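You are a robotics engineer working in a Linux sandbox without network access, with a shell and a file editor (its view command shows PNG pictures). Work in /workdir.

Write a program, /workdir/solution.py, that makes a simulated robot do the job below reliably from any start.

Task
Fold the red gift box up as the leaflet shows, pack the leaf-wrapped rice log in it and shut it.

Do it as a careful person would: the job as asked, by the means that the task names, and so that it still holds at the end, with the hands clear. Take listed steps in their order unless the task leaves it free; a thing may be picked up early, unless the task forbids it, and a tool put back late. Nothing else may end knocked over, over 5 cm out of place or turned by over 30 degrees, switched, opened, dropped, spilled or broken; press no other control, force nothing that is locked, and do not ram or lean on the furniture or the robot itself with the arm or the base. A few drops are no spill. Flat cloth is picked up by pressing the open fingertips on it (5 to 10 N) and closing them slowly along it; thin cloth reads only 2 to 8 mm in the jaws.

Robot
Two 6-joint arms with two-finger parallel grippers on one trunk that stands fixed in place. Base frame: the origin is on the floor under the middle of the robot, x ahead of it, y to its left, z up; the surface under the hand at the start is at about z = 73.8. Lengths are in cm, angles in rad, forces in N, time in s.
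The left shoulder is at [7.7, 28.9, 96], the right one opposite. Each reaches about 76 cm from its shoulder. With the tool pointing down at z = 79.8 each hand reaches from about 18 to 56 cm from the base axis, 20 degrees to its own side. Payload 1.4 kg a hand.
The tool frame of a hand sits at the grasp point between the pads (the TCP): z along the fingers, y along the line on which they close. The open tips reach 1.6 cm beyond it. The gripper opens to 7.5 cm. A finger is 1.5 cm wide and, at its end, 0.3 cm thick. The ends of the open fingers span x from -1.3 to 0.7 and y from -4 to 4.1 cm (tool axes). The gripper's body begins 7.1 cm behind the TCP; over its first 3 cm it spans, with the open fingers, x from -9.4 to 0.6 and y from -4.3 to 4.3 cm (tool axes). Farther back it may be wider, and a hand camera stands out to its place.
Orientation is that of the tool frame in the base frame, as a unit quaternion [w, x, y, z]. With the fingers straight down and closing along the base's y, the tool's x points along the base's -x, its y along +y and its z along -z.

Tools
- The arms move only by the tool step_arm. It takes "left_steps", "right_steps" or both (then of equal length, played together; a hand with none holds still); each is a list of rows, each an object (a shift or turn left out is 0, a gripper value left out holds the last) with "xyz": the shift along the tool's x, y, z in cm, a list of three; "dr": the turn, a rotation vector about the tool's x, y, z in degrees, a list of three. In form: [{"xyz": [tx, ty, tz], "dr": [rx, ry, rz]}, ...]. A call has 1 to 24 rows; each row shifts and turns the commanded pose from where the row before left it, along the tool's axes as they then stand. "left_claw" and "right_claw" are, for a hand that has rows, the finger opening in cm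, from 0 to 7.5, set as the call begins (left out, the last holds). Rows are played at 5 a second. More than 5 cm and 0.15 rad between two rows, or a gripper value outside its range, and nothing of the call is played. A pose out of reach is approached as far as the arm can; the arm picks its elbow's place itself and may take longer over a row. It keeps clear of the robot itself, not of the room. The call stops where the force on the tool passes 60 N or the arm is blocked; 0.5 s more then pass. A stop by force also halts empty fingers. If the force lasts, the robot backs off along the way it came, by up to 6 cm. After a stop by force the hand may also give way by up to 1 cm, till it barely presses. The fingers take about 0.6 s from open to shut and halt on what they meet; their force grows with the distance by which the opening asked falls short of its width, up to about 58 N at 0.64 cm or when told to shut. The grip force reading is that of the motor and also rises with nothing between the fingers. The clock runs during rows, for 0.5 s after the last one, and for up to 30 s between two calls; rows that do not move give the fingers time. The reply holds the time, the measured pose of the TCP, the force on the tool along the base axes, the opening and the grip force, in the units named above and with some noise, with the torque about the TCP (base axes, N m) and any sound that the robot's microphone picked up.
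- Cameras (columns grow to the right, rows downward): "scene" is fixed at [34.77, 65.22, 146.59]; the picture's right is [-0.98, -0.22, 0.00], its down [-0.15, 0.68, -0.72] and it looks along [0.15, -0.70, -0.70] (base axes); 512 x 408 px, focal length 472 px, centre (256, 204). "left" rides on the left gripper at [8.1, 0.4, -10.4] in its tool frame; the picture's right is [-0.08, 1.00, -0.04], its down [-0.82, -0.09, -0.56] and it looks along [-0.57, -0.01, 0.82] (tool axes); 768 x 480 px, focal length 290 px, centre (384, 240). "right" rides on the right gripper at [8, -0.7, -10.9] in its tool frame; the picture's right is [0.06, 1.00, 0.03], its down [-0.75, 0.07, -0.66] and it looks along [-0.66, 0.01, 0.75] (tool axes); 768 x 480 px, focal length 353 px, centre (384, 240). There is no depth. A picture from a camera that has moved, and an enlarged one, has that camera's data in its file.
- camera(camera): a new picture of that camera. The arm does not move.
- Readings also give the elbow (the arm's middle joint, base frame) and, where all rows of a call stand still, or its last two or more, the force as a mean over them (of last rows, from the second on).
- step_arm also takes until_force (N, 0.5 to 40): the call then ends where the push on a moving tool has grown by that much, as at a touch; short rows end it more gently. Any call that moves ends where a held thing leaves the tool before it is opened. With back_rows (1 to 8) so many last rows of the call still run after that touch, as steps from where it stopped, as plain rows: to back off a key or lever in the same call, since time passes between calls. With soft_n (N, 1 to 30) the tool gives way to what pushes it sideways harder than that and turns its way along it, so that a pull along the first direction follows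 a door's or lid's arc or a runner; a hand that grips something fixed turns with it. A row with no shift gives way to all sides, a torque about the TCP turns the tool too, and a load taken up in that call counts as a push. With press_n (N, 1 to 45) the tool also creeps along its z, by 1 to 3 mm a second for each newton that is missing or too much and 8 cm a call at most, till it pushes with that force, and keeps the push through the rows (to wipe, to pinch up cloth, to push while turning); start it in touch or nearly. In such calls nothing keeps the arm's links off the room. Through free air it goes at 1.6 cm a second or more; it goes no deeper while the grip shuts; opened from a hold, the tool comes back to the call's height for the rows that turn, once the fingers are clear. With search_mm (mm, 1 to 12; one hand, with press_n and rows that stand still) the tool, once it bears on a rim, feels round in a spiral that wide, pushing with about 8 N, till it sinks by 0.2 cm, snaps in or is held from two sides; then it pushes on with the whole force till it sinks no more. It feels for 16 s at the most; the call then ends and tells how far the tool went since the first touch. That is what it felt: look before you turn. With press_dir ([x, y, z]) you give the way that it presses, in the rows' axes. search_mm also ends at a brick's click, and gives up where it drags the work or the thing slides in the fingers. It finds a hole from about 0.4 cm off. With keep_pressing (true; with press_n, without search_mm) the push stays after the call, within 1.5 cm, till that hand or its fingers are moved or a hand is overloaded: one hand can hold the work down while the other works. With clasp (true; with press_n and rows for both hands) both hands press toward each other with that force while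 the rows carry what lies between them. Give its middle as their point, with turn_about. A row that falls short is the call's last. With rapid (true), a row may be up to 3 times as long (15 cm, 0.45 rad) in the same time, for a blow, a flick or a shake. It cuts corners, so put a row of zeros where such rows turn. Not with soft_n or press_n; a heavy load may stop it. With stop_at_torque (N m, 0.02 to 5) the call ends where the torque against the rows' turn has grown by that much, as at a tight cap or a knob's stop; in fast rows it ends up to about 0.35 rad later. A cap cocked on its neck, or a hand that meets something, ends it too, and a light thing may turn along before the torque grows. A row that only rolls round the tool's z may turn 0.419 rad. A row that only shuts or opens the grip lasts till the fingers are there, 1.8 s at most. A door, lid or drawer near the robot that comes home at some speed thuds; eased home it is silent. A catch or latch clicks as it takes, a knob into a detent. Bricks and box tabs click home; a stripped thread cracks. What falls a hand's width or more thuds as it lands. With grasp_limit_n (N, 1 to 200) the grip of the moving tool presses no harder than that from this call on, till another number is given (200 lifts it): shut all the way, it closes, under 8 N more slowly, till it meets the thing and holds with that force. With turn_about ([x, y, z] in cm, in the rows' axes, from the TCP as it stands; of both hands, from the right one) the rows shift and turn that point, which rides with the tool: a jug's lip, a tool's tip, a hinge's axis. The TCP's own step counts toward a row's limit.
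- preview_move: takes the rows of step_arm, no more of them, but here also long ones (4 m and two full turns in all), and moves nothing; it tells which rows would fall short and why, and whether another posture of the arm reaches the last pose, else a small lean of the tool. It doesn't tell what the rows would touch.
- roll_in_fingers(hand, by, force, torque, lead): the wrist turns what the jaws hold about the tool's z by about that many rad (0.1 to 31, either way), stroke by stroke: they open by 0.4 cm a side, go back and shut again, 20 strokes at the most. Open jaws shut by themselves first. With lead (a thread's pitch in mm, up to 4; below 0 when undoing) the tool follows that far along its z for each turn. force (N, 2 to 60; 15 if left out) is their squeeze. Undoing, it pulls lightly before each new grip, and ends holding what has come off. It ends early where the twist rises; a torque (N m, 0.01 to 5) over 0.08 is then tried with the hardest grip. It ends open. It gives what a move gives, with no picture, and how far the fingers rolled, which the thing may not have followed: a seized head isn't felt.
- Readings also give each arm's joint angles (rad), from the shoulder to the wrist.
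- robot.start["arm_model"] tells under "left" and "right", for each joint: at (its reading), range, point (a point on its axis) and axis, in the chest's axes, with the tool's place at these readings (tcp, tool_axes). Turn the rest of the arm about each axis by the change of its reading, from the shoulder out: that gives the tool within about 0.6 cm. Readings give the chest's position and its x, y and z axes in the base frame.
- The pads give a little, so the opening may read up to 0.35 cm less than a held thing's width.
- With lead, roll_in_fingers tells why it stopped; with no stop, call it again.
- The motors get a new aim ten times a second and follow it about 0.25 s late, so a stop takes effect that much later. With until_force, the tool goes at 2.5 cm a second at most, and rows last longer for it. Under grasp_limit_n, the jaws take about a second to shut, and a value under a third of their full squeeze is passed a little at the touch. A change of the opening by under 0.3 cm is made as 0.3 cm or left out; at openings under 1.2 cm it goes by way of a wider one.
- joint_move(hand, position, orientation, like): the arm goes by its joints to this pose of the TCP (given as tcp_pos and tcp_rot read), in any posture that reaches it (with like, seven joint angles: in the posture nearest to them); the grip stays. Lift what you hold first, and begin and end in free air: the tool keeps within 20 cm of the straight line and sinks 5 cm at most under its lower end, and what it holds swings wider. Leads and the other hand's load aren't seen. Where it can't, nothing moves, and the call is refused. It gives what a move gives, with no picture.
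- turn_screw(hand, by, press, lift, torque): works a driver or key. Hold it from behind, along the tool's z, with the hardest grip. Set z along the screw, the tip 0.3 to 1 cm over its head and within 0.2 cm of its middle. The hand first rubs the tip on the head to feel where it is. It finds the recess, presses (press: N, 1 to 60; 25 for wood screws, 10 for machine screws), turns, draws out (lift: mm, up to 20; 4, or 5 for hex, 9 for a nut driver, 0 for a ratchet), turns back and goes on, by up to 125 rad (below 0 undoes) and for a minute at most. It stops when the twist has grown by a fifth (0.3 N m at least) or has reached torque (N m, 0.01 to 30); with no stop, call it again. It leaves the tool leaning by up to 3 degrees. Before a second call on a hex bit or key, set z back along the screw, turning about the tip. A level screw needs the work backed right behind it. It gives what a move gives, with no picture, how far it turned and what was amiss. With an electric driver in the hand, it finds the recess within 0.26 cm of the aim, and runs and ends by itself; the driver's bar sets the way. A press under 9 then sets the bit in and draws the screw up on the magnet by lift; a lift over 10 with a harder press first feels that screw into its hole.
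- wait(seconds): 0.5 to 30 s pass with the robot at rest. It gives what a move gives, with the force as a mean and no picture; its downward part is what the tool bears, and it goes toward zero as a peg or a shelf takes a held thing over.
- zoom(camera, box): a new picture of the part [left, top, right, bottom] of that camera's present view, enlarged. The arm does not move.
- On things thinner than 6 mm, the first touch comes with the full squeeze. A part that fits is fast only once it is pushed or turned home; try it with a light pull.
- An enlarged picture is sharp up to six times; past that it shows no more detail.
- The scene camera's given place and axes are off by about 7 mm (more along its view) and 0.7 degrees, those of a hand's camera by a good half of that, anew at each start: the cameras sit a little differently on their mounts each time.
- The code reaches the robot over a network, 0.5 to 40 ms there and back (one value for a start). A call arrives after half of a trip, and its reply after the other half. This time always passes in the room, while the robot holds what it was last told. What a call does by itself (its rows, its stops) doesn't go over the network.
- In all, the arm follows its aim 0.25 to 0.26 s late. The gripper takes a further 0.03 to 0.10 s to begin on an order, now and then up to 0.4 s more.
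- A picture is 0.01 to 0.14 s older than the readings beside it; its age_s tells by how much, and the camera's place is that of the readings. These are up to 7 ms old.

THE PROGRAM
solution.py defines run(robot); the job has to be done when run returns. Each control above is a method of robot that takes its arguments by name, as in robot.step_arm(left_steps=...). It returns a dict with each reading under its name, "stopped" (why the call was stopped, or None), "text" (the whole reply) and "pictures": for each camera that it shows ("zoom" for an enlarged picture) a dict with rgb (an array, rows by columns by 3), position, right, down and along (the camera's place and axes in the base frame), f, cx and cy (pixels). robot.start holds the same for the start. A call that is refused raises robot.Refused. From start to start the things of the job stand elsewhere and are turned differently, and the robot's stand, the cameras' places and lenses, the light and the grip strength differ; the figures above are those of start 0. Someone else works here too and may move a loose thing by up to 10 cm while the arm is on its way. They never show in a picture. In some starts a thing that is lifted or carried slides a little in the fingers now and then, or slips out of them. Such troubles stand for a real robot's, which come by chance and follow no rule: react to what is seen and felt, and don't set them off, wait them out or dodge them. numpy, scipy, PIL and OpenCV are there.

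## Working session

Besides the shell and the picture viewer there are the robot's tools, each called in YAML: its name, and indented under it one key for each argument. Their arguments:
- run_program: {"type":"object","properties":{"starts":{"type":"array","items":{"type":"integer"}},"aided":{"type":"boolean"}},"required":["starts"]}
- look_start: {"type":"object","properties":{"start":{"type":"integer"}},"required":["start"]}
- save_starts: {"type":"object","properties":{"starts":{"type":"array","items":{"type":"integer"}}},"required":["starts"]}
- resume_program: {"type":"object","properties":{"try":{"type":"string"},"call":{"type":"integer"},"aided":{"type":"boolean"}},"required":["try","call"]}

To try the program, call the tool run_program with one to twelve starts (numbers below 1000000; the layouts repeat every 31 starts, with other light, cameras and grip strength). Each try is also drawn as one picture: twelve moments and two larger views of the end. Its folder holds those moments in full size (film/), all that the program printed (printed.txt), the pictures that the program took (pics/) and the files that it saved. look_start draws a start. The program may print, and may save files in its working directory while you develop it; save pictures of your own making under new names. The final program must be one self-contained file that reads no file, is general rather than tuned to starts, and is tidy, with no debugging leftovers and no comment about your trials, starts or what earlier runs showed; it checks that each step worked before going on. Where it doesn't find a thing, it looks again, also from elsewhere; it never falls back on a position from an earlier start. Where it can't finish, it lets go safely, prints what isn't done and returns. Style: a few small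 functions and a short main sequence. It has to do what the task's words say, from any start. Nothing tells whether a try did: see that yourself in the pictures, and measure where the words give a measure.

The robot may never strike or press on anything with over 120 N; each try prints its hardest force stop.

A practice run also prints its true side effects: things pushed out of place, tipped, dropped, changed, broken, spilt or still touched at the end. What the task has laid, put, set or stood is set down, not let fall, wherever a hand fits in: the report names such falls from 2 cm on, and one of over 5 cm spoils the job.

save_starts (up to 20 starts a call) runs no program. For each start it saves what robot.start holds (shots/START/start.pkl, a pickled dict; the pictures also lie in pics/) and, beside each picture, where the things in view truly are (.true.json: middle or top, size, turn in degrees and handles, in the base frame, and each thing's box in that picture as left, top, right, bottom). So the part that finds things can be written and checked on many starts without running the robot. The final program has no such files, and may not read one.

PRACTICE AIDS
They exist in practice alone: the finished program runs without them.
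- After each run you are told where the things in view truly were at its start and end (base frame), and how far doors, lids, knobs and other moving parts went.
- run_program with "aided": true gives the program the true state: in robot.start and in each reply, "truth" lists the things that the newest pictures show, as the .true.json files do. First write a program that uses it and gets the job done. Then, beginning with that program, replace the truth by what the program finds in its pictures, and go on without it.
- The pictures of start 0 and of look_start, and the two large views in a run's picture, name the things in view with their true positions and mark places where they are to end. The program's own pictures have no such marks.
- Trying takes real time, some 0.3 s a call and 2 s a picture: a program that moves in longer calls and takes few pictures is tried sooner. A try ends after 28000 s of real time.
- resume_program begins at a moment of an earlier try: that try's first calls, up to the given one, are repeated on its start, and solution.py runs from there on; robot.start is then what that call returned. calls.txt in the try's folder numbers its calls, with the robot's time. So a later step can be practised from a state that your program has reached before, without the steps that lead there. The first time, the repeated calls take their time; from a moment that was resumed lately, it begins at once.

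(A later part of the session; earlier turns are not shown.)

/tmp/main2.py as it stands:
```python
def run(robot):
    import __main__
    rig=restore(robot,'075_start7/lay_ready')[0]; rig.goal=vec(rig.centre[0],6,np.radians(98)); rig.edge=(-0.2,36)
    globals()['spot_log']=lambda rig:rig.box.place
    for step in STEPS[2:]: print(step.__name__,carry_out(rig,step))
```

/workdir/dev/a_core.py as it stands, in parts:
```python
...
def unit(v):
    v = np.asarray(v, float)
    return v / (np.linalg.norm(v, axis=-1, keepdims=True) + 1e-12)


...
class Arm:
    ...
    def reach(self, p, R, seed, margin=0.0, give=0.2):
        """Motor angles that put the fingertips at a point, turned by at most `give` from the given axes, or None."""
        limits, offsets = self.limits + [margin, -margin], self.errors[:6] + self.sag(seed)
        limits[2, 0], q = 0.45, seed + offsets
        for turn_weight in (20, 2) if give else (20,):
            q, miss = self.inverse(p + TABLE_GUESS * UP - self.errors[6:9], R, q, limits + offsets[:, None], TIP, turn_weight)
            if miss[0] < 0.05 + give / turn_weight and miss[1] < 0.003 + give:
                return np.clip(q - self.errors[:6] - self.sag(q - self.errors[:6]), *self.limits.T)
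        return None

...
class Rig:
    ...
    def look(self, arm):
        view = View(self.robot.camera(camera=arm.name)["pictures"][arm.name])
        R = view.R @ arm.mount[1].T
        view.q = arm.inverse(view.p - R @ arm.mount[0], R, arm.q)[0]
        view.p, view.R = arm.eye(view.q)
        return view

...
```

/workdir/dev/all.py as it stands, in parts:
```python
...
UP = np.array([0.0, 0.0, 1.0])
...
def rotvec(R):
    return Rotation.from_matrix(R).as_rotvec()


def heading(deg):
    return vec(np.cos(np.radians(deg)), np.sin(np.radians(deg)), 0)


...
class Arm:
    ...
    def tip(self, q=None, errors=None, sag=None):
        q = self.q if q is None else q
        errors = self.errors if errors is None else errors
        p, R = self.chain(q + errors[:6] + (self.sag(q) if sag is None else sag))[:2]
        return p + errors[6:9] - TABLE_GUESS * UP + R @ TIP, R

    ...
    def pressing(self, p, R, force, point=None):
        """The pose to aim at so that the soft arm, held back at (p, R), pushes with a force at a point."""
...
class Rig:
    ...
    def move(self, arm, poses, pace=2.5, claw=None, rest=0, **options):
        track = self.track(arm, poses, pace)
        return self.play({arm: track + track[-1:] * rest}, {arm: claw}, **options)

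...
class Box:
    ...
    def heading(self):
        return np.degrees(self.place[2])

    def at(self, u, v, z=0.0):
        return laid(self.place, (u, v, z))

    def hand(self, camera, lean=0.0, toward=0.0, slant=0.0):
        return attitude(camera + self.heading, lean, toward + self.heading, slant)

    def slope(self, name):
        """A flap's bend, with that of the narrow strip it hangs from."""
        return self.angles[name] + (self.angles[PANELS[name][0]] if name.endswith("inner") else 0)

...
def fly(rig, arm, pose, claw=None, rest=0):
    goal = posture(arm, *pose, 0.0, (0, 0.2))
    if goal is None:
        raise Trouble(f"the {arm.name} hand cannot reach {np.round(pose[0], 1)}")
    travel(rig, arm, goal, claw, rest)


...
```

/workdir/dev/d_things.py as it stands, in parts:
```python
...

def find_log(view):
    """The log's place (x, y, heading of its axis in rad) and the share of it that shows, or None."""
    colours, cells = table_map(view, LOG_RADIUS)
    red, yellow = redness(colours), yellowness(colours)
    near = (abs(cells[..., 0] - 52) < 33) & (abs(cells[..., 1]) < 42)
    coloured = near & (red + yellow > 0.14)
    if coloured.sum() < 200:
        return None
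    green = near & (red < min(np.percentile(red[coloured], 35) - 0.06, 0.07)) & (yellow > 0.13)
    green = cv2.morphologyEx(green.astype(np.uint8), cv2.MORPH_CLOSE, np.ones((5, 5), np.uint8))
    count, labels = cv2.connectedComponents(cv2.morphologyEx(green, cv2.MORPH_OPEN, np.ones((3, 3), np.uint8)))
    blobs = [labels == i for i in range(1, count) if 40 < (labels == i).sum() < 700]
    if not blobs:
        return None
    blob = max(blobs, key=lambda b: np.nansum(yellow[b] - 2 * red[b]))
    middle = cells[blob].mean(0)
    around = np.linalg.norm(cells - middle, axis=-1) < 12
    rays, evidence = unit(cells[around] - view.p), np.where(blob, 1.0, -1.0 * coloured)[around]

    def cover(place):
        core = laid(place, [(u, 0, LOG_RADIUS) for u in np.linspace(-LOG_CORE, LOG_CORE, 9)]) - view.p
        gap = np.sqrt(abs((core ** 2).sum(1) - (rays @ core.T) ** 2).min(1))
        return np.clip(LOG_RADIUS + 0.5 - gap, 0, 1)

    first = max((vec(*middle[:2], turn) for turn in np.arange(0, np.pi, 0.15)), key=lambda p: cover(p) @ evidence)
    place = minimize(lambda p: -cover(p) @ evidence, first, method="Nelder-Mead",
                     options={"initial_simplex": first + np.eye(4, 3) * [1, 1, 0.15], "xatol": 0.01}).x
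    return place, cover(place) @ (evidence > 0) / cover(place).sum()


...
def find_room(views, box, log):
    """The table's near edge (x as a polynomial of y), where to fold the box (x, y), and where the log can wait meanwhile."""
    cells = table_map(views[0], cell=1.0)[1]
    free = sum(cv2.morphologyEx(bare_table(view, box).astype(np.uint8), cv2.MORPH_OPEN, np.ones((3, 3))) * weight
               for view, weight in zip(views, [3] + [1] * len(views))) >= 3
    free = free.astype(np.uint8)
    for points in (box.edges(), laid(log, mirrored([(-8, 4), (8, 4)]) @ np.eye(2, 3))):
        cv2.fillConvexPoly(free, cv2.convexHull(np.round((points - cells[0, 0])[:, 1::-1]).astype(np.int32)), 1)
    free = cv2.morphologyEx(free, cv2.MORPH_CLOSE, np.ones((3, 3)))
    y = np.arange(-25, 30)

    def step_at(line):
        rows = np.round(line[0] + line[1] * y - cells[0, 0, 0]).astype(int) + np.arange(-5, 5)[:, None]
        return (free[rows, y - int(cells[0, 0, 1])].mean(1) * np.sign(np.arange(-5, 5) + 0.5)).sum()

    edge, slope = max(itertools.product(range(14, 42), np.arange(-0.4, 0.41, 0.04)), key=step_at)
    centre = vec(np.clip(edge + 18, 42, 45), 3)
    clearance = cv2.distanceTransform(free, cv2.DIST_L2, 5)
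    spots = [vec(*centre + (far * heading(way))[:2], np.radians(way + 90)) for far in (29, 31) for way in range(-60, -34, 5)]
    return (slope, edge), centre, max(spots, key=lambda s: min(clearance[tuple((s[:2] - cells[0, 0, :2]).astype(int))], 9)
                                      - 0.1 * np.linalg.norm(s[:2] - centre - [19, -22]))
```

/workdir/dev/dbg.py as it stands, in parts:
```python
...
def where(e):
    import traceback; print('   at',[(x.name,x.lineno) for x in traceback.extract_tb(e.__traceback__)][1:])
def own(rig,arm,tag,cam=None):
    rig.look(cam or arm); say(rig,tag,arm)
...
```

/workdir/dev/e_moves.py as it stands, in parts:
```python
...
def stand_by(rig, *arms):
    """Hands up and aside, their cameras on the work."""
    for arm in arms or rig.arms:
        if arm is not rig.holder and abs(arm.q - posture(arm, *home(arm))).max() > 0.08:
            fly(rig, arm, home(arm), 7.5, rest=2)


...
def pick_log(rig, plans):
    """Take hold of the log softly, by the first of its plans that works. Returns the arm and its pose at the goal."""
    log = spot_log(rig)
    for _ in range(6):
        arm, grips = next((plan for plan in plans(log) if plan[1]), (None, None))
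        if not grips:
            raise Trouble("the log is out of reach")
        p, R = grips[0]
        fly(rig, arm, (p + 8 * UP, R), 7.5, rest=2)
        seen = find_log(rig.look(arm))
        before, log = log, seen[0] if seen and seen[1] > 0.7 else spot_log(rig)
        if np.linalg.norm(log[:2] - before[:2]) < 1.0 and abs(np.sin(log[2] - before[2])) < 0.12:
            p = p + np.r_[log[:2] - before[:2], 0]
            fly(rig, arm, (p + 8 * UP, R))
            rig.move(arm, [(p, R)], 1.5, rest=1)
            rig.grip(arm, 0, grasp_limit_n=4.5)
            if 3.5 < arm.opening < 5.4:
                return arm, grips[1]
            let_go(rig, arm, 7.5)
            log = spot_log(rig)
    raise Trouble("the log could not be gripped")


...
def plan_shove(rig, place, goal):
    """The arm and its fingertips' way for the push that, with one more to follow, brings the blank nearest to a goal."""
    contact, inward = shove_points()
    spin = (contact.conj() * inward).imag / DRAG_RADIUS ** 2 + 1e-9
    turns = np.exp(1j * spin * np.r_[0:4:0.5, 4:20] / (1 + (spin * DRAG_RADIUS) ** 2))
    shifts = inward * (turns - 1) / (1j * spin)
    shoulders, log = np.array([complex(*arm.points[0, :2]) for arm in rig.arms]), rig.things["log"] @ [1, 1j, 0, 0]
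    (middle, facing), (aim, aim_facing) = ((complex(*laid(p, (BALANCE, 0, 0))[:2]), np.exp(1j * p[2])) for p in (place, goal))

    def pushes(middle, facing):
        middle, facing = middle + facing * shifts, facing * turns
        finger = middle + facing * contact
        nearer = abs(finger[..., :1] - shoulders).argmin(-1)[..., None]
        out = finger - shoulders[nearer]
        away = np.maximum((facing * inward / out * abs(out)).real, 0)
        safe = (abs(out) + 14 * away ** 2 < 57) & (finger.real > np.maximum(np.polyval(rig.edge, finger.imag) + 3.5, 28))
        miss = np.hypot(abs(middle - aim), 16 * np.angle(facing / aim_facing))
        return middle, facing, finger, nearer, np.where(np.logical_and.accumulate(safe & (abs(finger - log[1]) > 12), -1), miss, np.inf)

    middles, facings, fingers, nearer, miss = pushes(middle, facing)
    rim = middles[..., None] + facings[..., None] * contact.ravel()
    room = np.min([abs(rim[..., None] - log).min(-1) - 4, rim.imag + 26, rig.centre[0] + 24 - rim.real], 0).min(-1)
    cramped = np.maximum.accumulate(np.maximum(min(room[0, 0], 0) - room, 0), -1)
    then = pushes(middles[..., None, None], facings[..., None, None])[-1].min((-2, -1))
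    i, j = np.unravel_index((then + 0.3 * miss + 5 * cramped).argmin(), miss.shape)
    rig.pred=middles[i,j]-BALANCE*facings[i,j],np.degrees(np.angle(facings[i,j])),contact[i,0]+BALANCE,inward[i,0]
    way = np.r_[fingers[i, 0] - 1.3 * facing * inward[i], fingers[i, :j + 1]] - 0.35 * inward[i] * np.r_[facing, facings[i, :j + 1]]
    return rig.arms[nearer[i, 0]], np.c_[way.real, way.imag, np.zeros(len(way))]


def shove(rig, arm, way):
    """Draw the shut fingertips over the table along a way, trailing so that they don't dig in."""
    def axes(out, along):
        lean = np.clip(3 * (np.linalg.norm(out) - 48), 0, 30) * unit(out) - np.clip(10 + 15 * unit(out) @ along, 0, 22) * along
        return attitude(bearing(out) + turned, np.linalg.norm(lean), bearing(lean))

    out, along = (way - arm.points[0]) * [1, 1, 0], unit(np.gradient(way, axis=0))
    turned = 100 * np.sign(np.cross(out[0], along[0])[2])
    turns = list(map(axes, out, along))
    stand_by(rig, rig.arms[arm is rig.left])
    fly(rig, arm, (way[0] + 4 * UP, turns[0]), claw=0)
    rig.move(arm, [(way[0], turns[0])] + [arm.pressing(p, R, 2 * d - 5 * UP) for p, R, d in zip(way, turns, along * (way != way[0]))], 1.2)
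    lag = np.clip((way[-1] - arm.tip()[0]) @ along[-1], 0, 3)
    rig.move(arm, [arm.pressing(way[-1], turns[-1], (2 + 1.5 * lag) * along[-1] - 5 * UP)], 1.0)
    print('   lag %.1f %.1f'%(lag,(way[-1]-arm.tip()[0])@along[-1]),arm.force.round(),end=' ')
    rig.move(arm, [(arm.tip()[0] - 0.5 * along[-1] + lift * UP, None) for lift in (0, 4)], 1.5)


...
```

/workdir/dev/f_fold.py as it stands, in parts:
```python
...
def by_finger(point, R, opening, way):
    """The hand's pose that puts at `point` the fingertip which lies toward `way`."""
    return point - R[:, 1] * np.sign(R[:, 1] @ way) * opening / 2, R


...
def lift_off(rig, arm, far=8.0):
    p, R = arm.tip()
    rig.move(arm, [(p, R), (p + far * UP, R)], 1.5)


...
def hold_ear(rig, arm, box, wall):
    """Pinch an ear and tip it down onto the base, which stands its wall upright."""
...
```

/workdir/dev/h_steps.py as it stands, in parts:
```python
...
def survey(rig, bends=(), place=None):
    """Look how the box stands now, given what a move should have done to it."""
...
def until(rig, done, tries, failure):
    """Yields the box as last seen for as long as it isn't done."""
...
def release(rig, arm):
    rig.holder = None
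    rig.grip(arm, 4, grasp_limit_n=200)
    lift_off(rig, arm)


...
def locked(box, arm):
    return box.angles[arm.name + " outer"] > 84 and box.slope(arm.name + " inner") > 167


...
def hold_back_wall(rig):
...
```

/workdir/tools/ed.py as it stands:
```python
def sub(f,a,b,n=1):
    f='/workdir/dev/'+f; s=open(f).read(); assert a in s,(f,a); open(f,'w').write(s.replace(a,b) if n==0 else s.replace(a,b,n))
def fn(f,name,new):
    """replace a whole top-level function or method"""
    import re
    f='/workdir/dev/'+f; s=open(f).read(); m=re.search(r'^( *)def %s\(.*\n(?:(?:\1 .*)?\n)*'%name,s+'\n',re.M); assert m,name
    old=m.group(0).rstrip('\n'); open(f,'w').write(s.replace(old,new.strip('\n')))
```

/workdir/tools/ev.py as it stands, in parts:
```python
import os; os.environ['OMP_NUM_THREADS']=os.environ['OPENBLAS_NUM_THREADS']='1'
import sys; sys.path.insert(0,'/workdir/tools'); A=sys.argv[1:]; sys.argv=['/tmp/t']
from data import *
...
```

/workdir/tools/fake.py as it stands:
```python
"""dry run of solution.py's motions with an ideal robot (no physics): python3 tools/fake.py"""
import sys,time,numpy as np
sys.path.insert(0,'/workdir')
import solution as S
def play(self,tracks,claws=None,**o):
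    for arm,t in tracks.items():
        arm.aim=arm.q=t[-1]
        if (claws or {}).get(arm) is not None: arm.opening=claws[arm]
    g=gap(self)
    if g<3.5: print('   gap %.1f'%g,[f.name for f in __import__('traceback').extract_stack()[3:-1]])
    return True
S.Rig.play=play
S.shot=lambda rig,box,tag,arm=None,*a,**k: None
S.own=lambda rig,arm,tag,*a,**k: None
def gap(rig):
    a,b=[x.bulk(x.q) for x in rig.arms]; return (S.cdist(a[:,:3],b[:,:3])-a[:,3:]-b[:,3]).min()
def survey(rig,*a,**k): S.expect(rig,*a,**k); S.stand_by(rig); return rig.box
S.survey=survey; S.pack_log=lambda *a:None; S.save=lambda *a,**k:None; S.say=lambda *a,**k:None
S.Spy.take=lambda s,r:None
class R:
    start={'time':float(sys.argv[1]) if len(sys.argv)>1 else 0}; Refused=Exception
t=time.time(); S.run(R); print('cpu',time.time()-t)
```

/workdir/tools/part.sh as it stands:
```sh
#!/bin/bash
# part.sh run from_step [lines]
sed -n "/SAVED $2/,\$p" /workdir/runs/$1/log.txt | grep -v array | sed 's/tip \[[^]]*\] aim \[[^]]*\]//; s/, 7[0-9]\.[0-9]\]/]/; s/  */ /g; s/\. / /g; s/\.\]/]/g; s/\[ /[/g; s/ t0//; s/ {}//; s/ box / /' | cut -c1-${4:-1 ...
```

View /tmp/m.png

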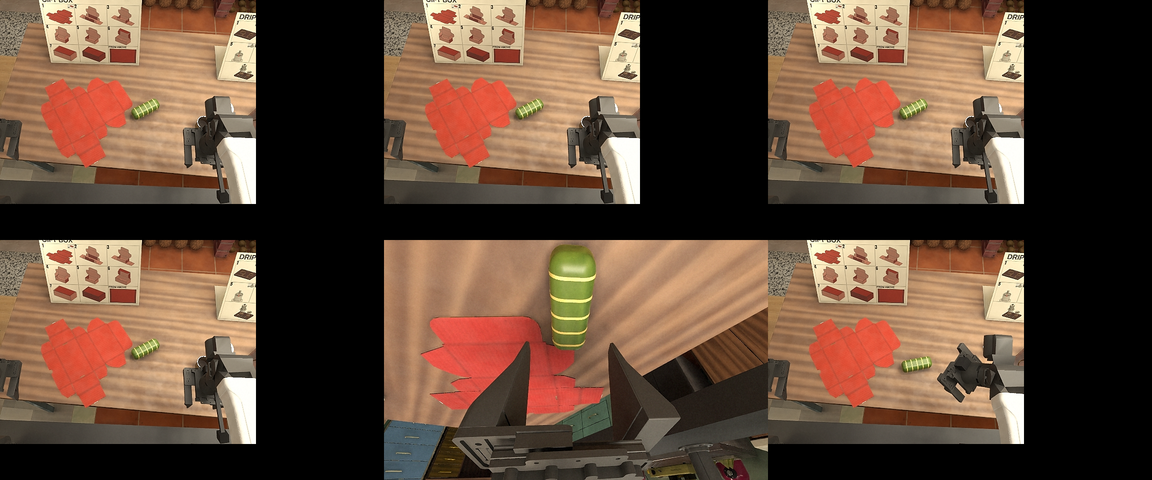

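```bash
cd /workdir && python3 - <<'E'
import sys; sys.path.insert(0,'/workdir/tools')
from ed import *
sub('a_core.py','q = 0.45, seed','q = 0.7, seed')
sub('d_things.py','''def find_log(view):
    """The log's place (x, y, heading of its axis in rad) and the share of it that shows, or None."""''','''def find_log(view, around=(52, -8), radius=36):
    """The log's place (x, y, heading of its axis in rad) and how well its shape shows (0 to 1), or None."""''')
sub('d_things.py','(abs(cells[..., 0] - 52) < 33) & (abs(cells[..., 1]) < 42)','np.linalg.norm(cells[..., :2] - around[:2], axis=-1) < radius')
sub('d_things.py','''    around = np.linalg.norm(cells - middle, axis=-1) < 12
    rays, evidence = unit(cells[around] - view.p), np.where(blob, 1.0, -1.0 * coloured)[around]''','''    close = np.linalg.norm(cells - middle, axis=-1) < 12
    rays, evidence = unit(cells[close] - view.p), np.where(blob, 1.0, -1.0 * coloured)[close]''')
sub('d_things.py','/ cover(place).sum()','/ max(cover(place).sum(), 0.8 * blob.sum())')
sub('e_moves.py','seen = find_log(rig.look(arm))','seen = find_log(rig.look(arm), log, 18)')
sub('e_moves.py','''        p, R = grips[0]
''','''        p, R = grips[0]
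        stand_by(rig, rig.arms[arm is rig.left])
''')
sub('e_moves.py','(2 + 1.5 * lag)','(2 + 0.8 * lag)')
sub('e_moves.py','turned = 100 *','turned = 110 *')
sub('e_moves.py','''rig.centre[0] + 24 - rim.real], 0).min(-1)
''','''rig.centre[0] + 24 - rim.real], 0).min(-1)
    room = np.minimum(room, middles.real - np.polyval(rig.edge, middles.imag) - 6.5)
''')
sub('d_things.py','np.clip(edge + 18, 42, 45)','np.interp(edge, [26, 38], [43, 47])')
E
f() { tools/part.sh "$@" | sed 's/ F \[[^]]*\]//'; }; f 082_start9 lift_sides 36 120| grep -v " ear \["; f 082_start17 fold_ears 26 120;  f 082_start13 roll_left 22 120
```

```text
SAVED lift_sides call 404
#414 survey [41.9 2.7] 0 [41.1, 3.0] 1 F=86 lid=-23?
#432 survey [42.3 2.3] 0 [41.6, 2.7] 0 eFR=98
#450 survey [42.6 2.5] 0 {tuck?:12>19} [41.8, 2.8] 1 F=71 eFL=98
SAVED fold_ears call 450
#455 pressed [42.0, 3.0] 0 B=92 eBR=89
#460 eased [42.1, 3.0] 0 B=87
#463 survey [42.7 2.6] -0 [42.1, 3.0] 0 
#468 pressed [42.2, 3.1] -1 F=92 eFL=89 eBR=88
#472 eased [42.2, 3.1] -1 F=89 eFL=88
#478 up [40.9, 2.3] 8 B=88 lid=-28? eBR=97 oL=68 tL=7 iL=30
#480 (9.3, 7) [40.9, 2.2] 8 eFL=89 oL=80 tL=3 iL=22
#482 (8.5, 6.6) [40.8, 2.2] 9 eFL=90 eBR=98 oL=90 iL=20
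#484 (7.6, 6.0) [40.7, 1.5] 11 eBR=101
#486 iron [40.5, 1.1] 13 eFL=91 eBR=103 oL=82
#488 back [40.5, 1.1] 13 F=88 oL=45
#494 (4.8, 8) [40.3, 0.9] 14 eBR=104 oL=90 tL=13 iL=42
#496 (4.2, 5.8) [40.5, 1.0] 13 eBR=103 oL=86 tL=16 iL=103 wL=12
#498 (4.6, 4.2) [40.9, 1.0] 11 eFL=90 eBL=89 eBR=101 oL=83 tL=12 iL=111 wL=49
#500 (5.5, 2.5) [40.9, 1.1] 10 eFL=94 eBL=90 oL=85 tL=10 iL=117 wL=64
#502 (6.4, 1.4) [40.9, 1.4] 10 eFL=93 eBR=100 oL=90 tL=11 iL=118 wL=73
#504 (7.4, 2) [40.9, 1.4] 10 eBL=91 iL=117 wL=72
#506 shut 3.33 [40.9, 1.5] 10 eFL=89 eBL=89 oL=87 iL=122 wL=68
#508 slide 3.70 g8 [40.8, 1.6] 10 oL=89 iL=136 wL=57
#510 open 7.47 [41.2, 1.7] 8 B=87 eBR=98 oL=88 tL=14 iL=128 wL=11
#515 survey [41.8 1.3] 8 {eFR:94>104} [41.3, 1.7] 8 eBL=88 oL=51 tL=8? iL=78? wL=17?
#520 pressed [41.4, 1.9] 7 F=89 eFL=88 eBL=89 eBR=97 oL=30 iL=85
#524 eased [41.4, 1.9] 7 F=91 iL=82
#533 (4.8, 8) [41.7, 0.6] 8 F=89? B=88 eFL=115 eBL=114 eBR=99 oL=47 tL=11 iL=109 wL=16
#535 (4.2, 5.8) [41.7, 0.6] 8 eFL=113 eBL=112
#537 (4.6, 4.2) [41.7, 0.6] 8 F=88 eFL=107 eBL=106 oL=46
#539 (5.5, 2.5) [41.7, 0.6] 8 eFL=106 eBR=100
SAVED fold_ears call 423
#428 pressed [43.8, 1.7] -1 B=92 eBR=89
#432 eased [43.7, 1.7] -2 B=89 eBR=88
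#435 survey [42.4 2.1] -2 {eBR:88>106} [43.7, 1.7] -2 
#440 pressed [43.8, 1.7] -3 t3 F=92 B=91 eFL=89 eBR=87
#444 eased [43.8, 1.7] -3 B=89
#450 up [42.9, 1.2] 3 F=86? lid=-28? eBR=93 oL=73 tL=7 iL=26
#452 (9.3, 7) [42.9, 1.1] 3 oL=85 tL=4 iL=20
#454 (8.5, 6.6) [42.1, 0.6] 8 eFL=92 eBR=99 oL=91 tL=3 iL=18
#456 (7.6, 6.0) [42.3, 0.0] 8 eFL=94 tL=4
#458 iron [42.4, -0.2] 8 eFL=98 eBL=113 eBR=100 iL=17 wL=-4
#460 back [42.4, -0.3] 8 eBL=98 oL=50 wL=-2
#466 (4.8, 8) [42.4, -0.3] 8 oL=91 tL=18 iL=39
#468 (4.2, 5.8) [42.5, -0.2] 8 eBR=99 oL=83 tL=29 iL=90 wL=9
#470 (4.6, 4.2) [42.8, -0.2] 5 eFL=89 eBL=100 eBR=98 oL=81 tL=24 iL=96 wL=36
#472 (5.5, 2.5) [42.9, -0.1] 5 eBL=89 eBR=97 oL=89 tL=26 iL=123
#474 (6.4, 1.4) [42.9, -0.1] 5 eFL=90 eBL=90 oL=90 tL=28 iL=136 wL=-5
#476 (7.4, 2) [43.1, 0.2] 4 eBR=95 tL=31 iL=134 wL=-3
#478 shut 0.56 [43.3, 0.9] 1 eBR=92 tL=54 iL=126
#480 slide 0.66 g6 [43.2, 0.9] 1 eBR=93 tL=56 iL=124 wL=-2
#482 open 7.49 [43.7, 1.1] -1 eFL=89 eBL=89 eBR=90 oL=86 tL=37 iL=98
#487 survey [42.4 1.5] -2 {eBR:89>98} [43.8, 1.2] -2 lid=-27 eFL=88 eBR=89 oL=52? tL=30? iL=73 wL=4?
#492 pressed [43.9, 1.1] -2 t3 F=92 B=92 eFL=90 eFR=83 eBL=94 oL=20 tL=42 iL=124
#497 eased [43.9, 1.1] -3 F=91 B=89 oL=19 iL=123
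#506 (4.8, 8) [43.9, 1.1] -3 F=86? eFL=98 eBL=100 oL=91 tL=55 iL=68
#508 (4.2, 5.8) [43.9, 1.1] -3 eBL=102 tL=66 iL=71
SAVED roll_left call 440
#448 survey [39.6 3.1] 3 [40.5, 4.3] 4 t1 eBL=90 tL=88 iL=93
#452 up [40.4, 4.3] 4 t1 oR=69 tR=8 iR=36
#454 (9.3, 7) [40.4, 4.3] 4 t1 oR=65 tR=14 iR=67
#456 (8.5, 6.6) [40.4, 4.3] 4 t1 oR=70 iR=78
#458 (7.6, 6.0) [40.4, 4.3] 4 t1 oR=78 tR=13 iR=86
#460 iron [40.4, 4.3] 3 F=89 eFR=106 oR=81 tR=11 iR=106
#462 back [40.2, 4.3] 3 eFR=102 oR=44 tR=2 iR=60
#468 (4.8, 8) [40.2, 4.3] 3 oR=89 iR=66
#470 (4.2, 5.8) [40.2, 4.3] 3 oR=90 tR=7 iR=92
#472 (4.6, 4.2) [40.2, 4.3] 3 tR=9 iR=107
#474 (5.5, 2.5) [40.3, 4.4] 3 eFR=94 eBR=93 oR=89 tR=10 iR=130
#476 (6.4, 1.4) [40.2, 4.5] 3 eFR=92 eBR=92 iL=92 oR=90 iR=141
#478 (7.4, 2) [40.2, 4.5] 3 eFR=90 eBR=90 tR=38 iR=130
#480 shut 0.55 [40.2, 4.3] 3 tR=55 iR=124
#482 slide 0.62 g6 [40.1, 4.3] 3 tR=57 iR=122
#484 open 7.48 [40.2, 4.4] 3 eFR=89 eBR=89 oR=84 tR=35 iR=94
#489 survey [39.3 3.2] 3 {eFR:89>100} [40.2, 4.4] 4 oR=52 tR=30? iR=73
#496 (4.8, 8) [40.3, 4.4] 4 oR=89
#498 (4.2, 5.8) [40.3, 4.4] 4 eFR=90 eBR=90 oR=84
#500 (4.6, 4.2) [40.3, 4.4] 4 oR=86 tR=34 iR=87
#502 (5.5, 2.5) [40.3, 4.4] 4 oR=87 tR=40 iR=104
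```

```bash
cd /workdir
python3 - <<'E'
import sys; sys.path.insert(0,'/workdir/tools')
from ed import *
fn('f_fold.py','at_side','''
def at_side(arm, box, v, z, lean=57, opening=0):
    """The hand's pose that puts its inner fingertip at a point of the plane in which its side of the box rolls up."""
    R = box.hand(180, lean, -90 * arm.side, 32 if opening else np.interp(z, [1, 7], [14, 32]))
    return by_finger(box.at(1.3, arm.side * v, z), R, opening, heading(box.heading - 90 * arm.side))


def work_side(rig, arm, box, steps):
    for step in steps:
        rig.move(arm, [at_side(arm, box, *step)], 1.0, claw=step[3], grasp_limit_n=200); own(rig,arm,str(step[:2]),rig.holder)
''')
fn('f_fold.py','crease_side','''
def scoop_side(rig, arm, box):
    """Get under a side's lifted edge and swing it up toward the ears."""
    edge = 15.27 + 5.53 * np.cos(np.radians(box.slope(arm.name + " inner")))
    fly(rig, arm, at_side(arm, box, edge + 1.2, 5), 0)
    way = [(edge + 1.2, 0.1), (edge - 1.8, 0), (edge - 2, 2.5), (18, 5), (16.3, 7.2), (14.4, 8.5), (12.4, 9.3), (10, 9.4), (7.8, 9.3)]
    rig.move(arm, [at_side(arm, box, *step) for step in way], 1.0, rest=10); own(rig,arm,'up',rig.holder)
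    rig.move(arm, [at_side(arm, box, 17, 10)], 1.5)


def tip_side(rig, arm, box):
    """Back the outer wall with one fingertip and tip the inner wall over the ears with the other."""
    fly(rig, arm, at_side(arm, box, 16.5, 8.5, 55, 5.6), 5.6)
    work_side(rig, arm, box, [(13, 8.8, 55, 5.6), (8.4, 9.6, 55, 5.6), (6.2, 9.2, 52, 5.6), (4.8, 8, 39, 5.6)])


def iron_side(rig, arm, box):
    """Back the outer wall with one fingertip and press the narrow top strip flat on the ears with the other finger."""
    fly(rig, arm, at_side(arm, box, 13, 8, 62, 4.4), 4.4)
    work_side(rig, arm, box, [(7.1, 7.8, 62, 4.4), (7.1, 5.4, 62, 4.4)])
    force = 3 * heading(box.heading - 90 * arm.side) - 20 * UP
    way = [arm.pressing(*at_side(arm, box, 7.1, 5.1, 62, 4.4), share * force, box.at(2, 8.7 * arm.side, 5.9)) for share in (0, 0.3, 0.6, 1)]
    rig.move(arm, way, 1.0, rest=12); own(rig,arm,'iron %s %s'%(arm.tip()[0]-way[0][0],np.degrees(rotvec(arm.tip()[1]@way[0][1].T)).round()),rig.holder)
    rig.move(arm, way[::-1], 1.5)
    work_side(rig, arm, box, [(5.5, 6.7, 40, 4.8)])
''')
fn('f_fold.py','lock_side','''
def lock_side(rig, arm, box):
    """Swing the inner wall down, squeeze it home and stroke it into its slot."""
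    work_side(rig, arm, box, [(4.2, 5.8, 14, 5.2), (4.6, 4.2, 4, 4.7), (5.5, 2.5, 2, 3.8), (6.4, 1.4, 0, 2.9), (7.4, 2, 0, 1.8)])
    rig.move(arm, [at_side(arm, box, 8.5, 2.2, 0, 0.7)], 0.4, claw=0, grasp_limit_n=30, rest=8); own(rig,arm,'shut %.2f'%arm.opening,rig.holder)
    rig.move(arm, [arm.pressing(*at_side(arm, box, 8.5, 1, 0, 0.7), -12 * UP)], 0.4, claw=0, grasp_limit_n=4, rest=3); own(rig,arm,'slide %.2f'%arm.opening,rig.holder)
    work_side(rig, arm, box, [(4.8, 2.5, 5, 7.5)])
    lift_off(rig, arm)
''')
fn('h_steps.py','roll_side','''
def roll_side(rig, arm):
    parts = outer, _, inner = [f"{arm.name} {part}" for part in ("outer", "top", "inner")]
    for box in until(rig, lambda box: locked(box, arm), 6, "a side does not lock"):
        if box.angles[outer] < 25:
            scoop_side(rig, arm, box)
            after = 45, 5, 20
        elif box.slope(inner) < 70:
            tip_side(rig, arm, box)
            lock_side(rig, arm, box)
            after = 52, 30, 75
        else:
            iron_side(rig, arm, box)
            lock_side(rig, arm, box)
            after = 90, 90, 90
        survey(rig, dict(zip(parts, after)))
    release(rig, rig.holder)
''')
fn('h_steps.py','roll_left','''
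def roll_left(rig):
    hold_ear(rig, rig.right, rig.box, "front")
    release(rig, rig.right)
    survey(rig, {"front": 87})
    hold_back_wall(rig)
    roll_side(rig, rig.left)
''')
E
./mk.sh < /tmp/main2.py; python3 tools/fake.py | grep -v pry.*F1 | uniq -c | cut -c1-200 | grep -v True; python3 tools/sweep.py "[(40,3,4),(42,3,8),(42,3,-8),(45,3,0),(46,3,6),(47,6,94)]" 4; echo "
@guarded
def run(robot): stages(robot,'082_start9/fold_ears')" | ./mk.sh
```

```text
      1    gap 3.0 ['raise_back', 'bend_back_wall', 'move']
      1 cpu 2.4555633068084717
(40, 3, 4) {} {'pry': (0.5, 0.5), 'hold_down': (0.9, 1.2), 'fold_ear': (-2.2, 0.6), 'lift_off': (0.9, 1.2), 'iron_side': (-0.0, 1.1), 'hold_side': (1.0, 1.8), 'release': (1.0, 1.8)}
(42, 3, 8) {} {'pry': (1.0, 1.0), 'fold_ear': (-1.6, 1.3), 'iron_side': (0.7, 1.8)}
(42, 3, -8) {} {'fold_ear': (-0.2, 1.1), 'iron_side': (0.5, 0.6), 'pry': (1.5, 1.8)}
(45, 3, 0) {} {}
(46, 3, 6) {} {}
(47, 6, 94) {} {}
```

```bash
cd /workdir; ls; ls dev tools; wc -l dev/*.py solution.py
```

```text
__pycache__
bak
dev
mk.sh
pics
runs
shots
solution.py
start0
tools
dev:
a_core.py
all.py
b_flat.py
c_box.py
cal_fit.pkl
d_things.py
dbg.py
e_moves.py
f_fold.py
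g_lid.py
h_steps.py
main_to_B.txt

tools:
data.py
ed.py
ev.py
fake.py
lid.sh
log.sh
mont.py
part.sh
pic.py
show.sh
sum.sh
sweep.py
   295 dev/a_core.py
  1700 dev/all.py
   220 dev/b_flat.py
   218 dev/c_box.py
    70 dev/d_things.py
   116 dev/dbg.py
   224 dev/e_moves.py
   240 dev/f_fold.py
    89 dev/g_lid.py
   228 dev/h_steps.py
  1703 solution.py
  5103 total
```

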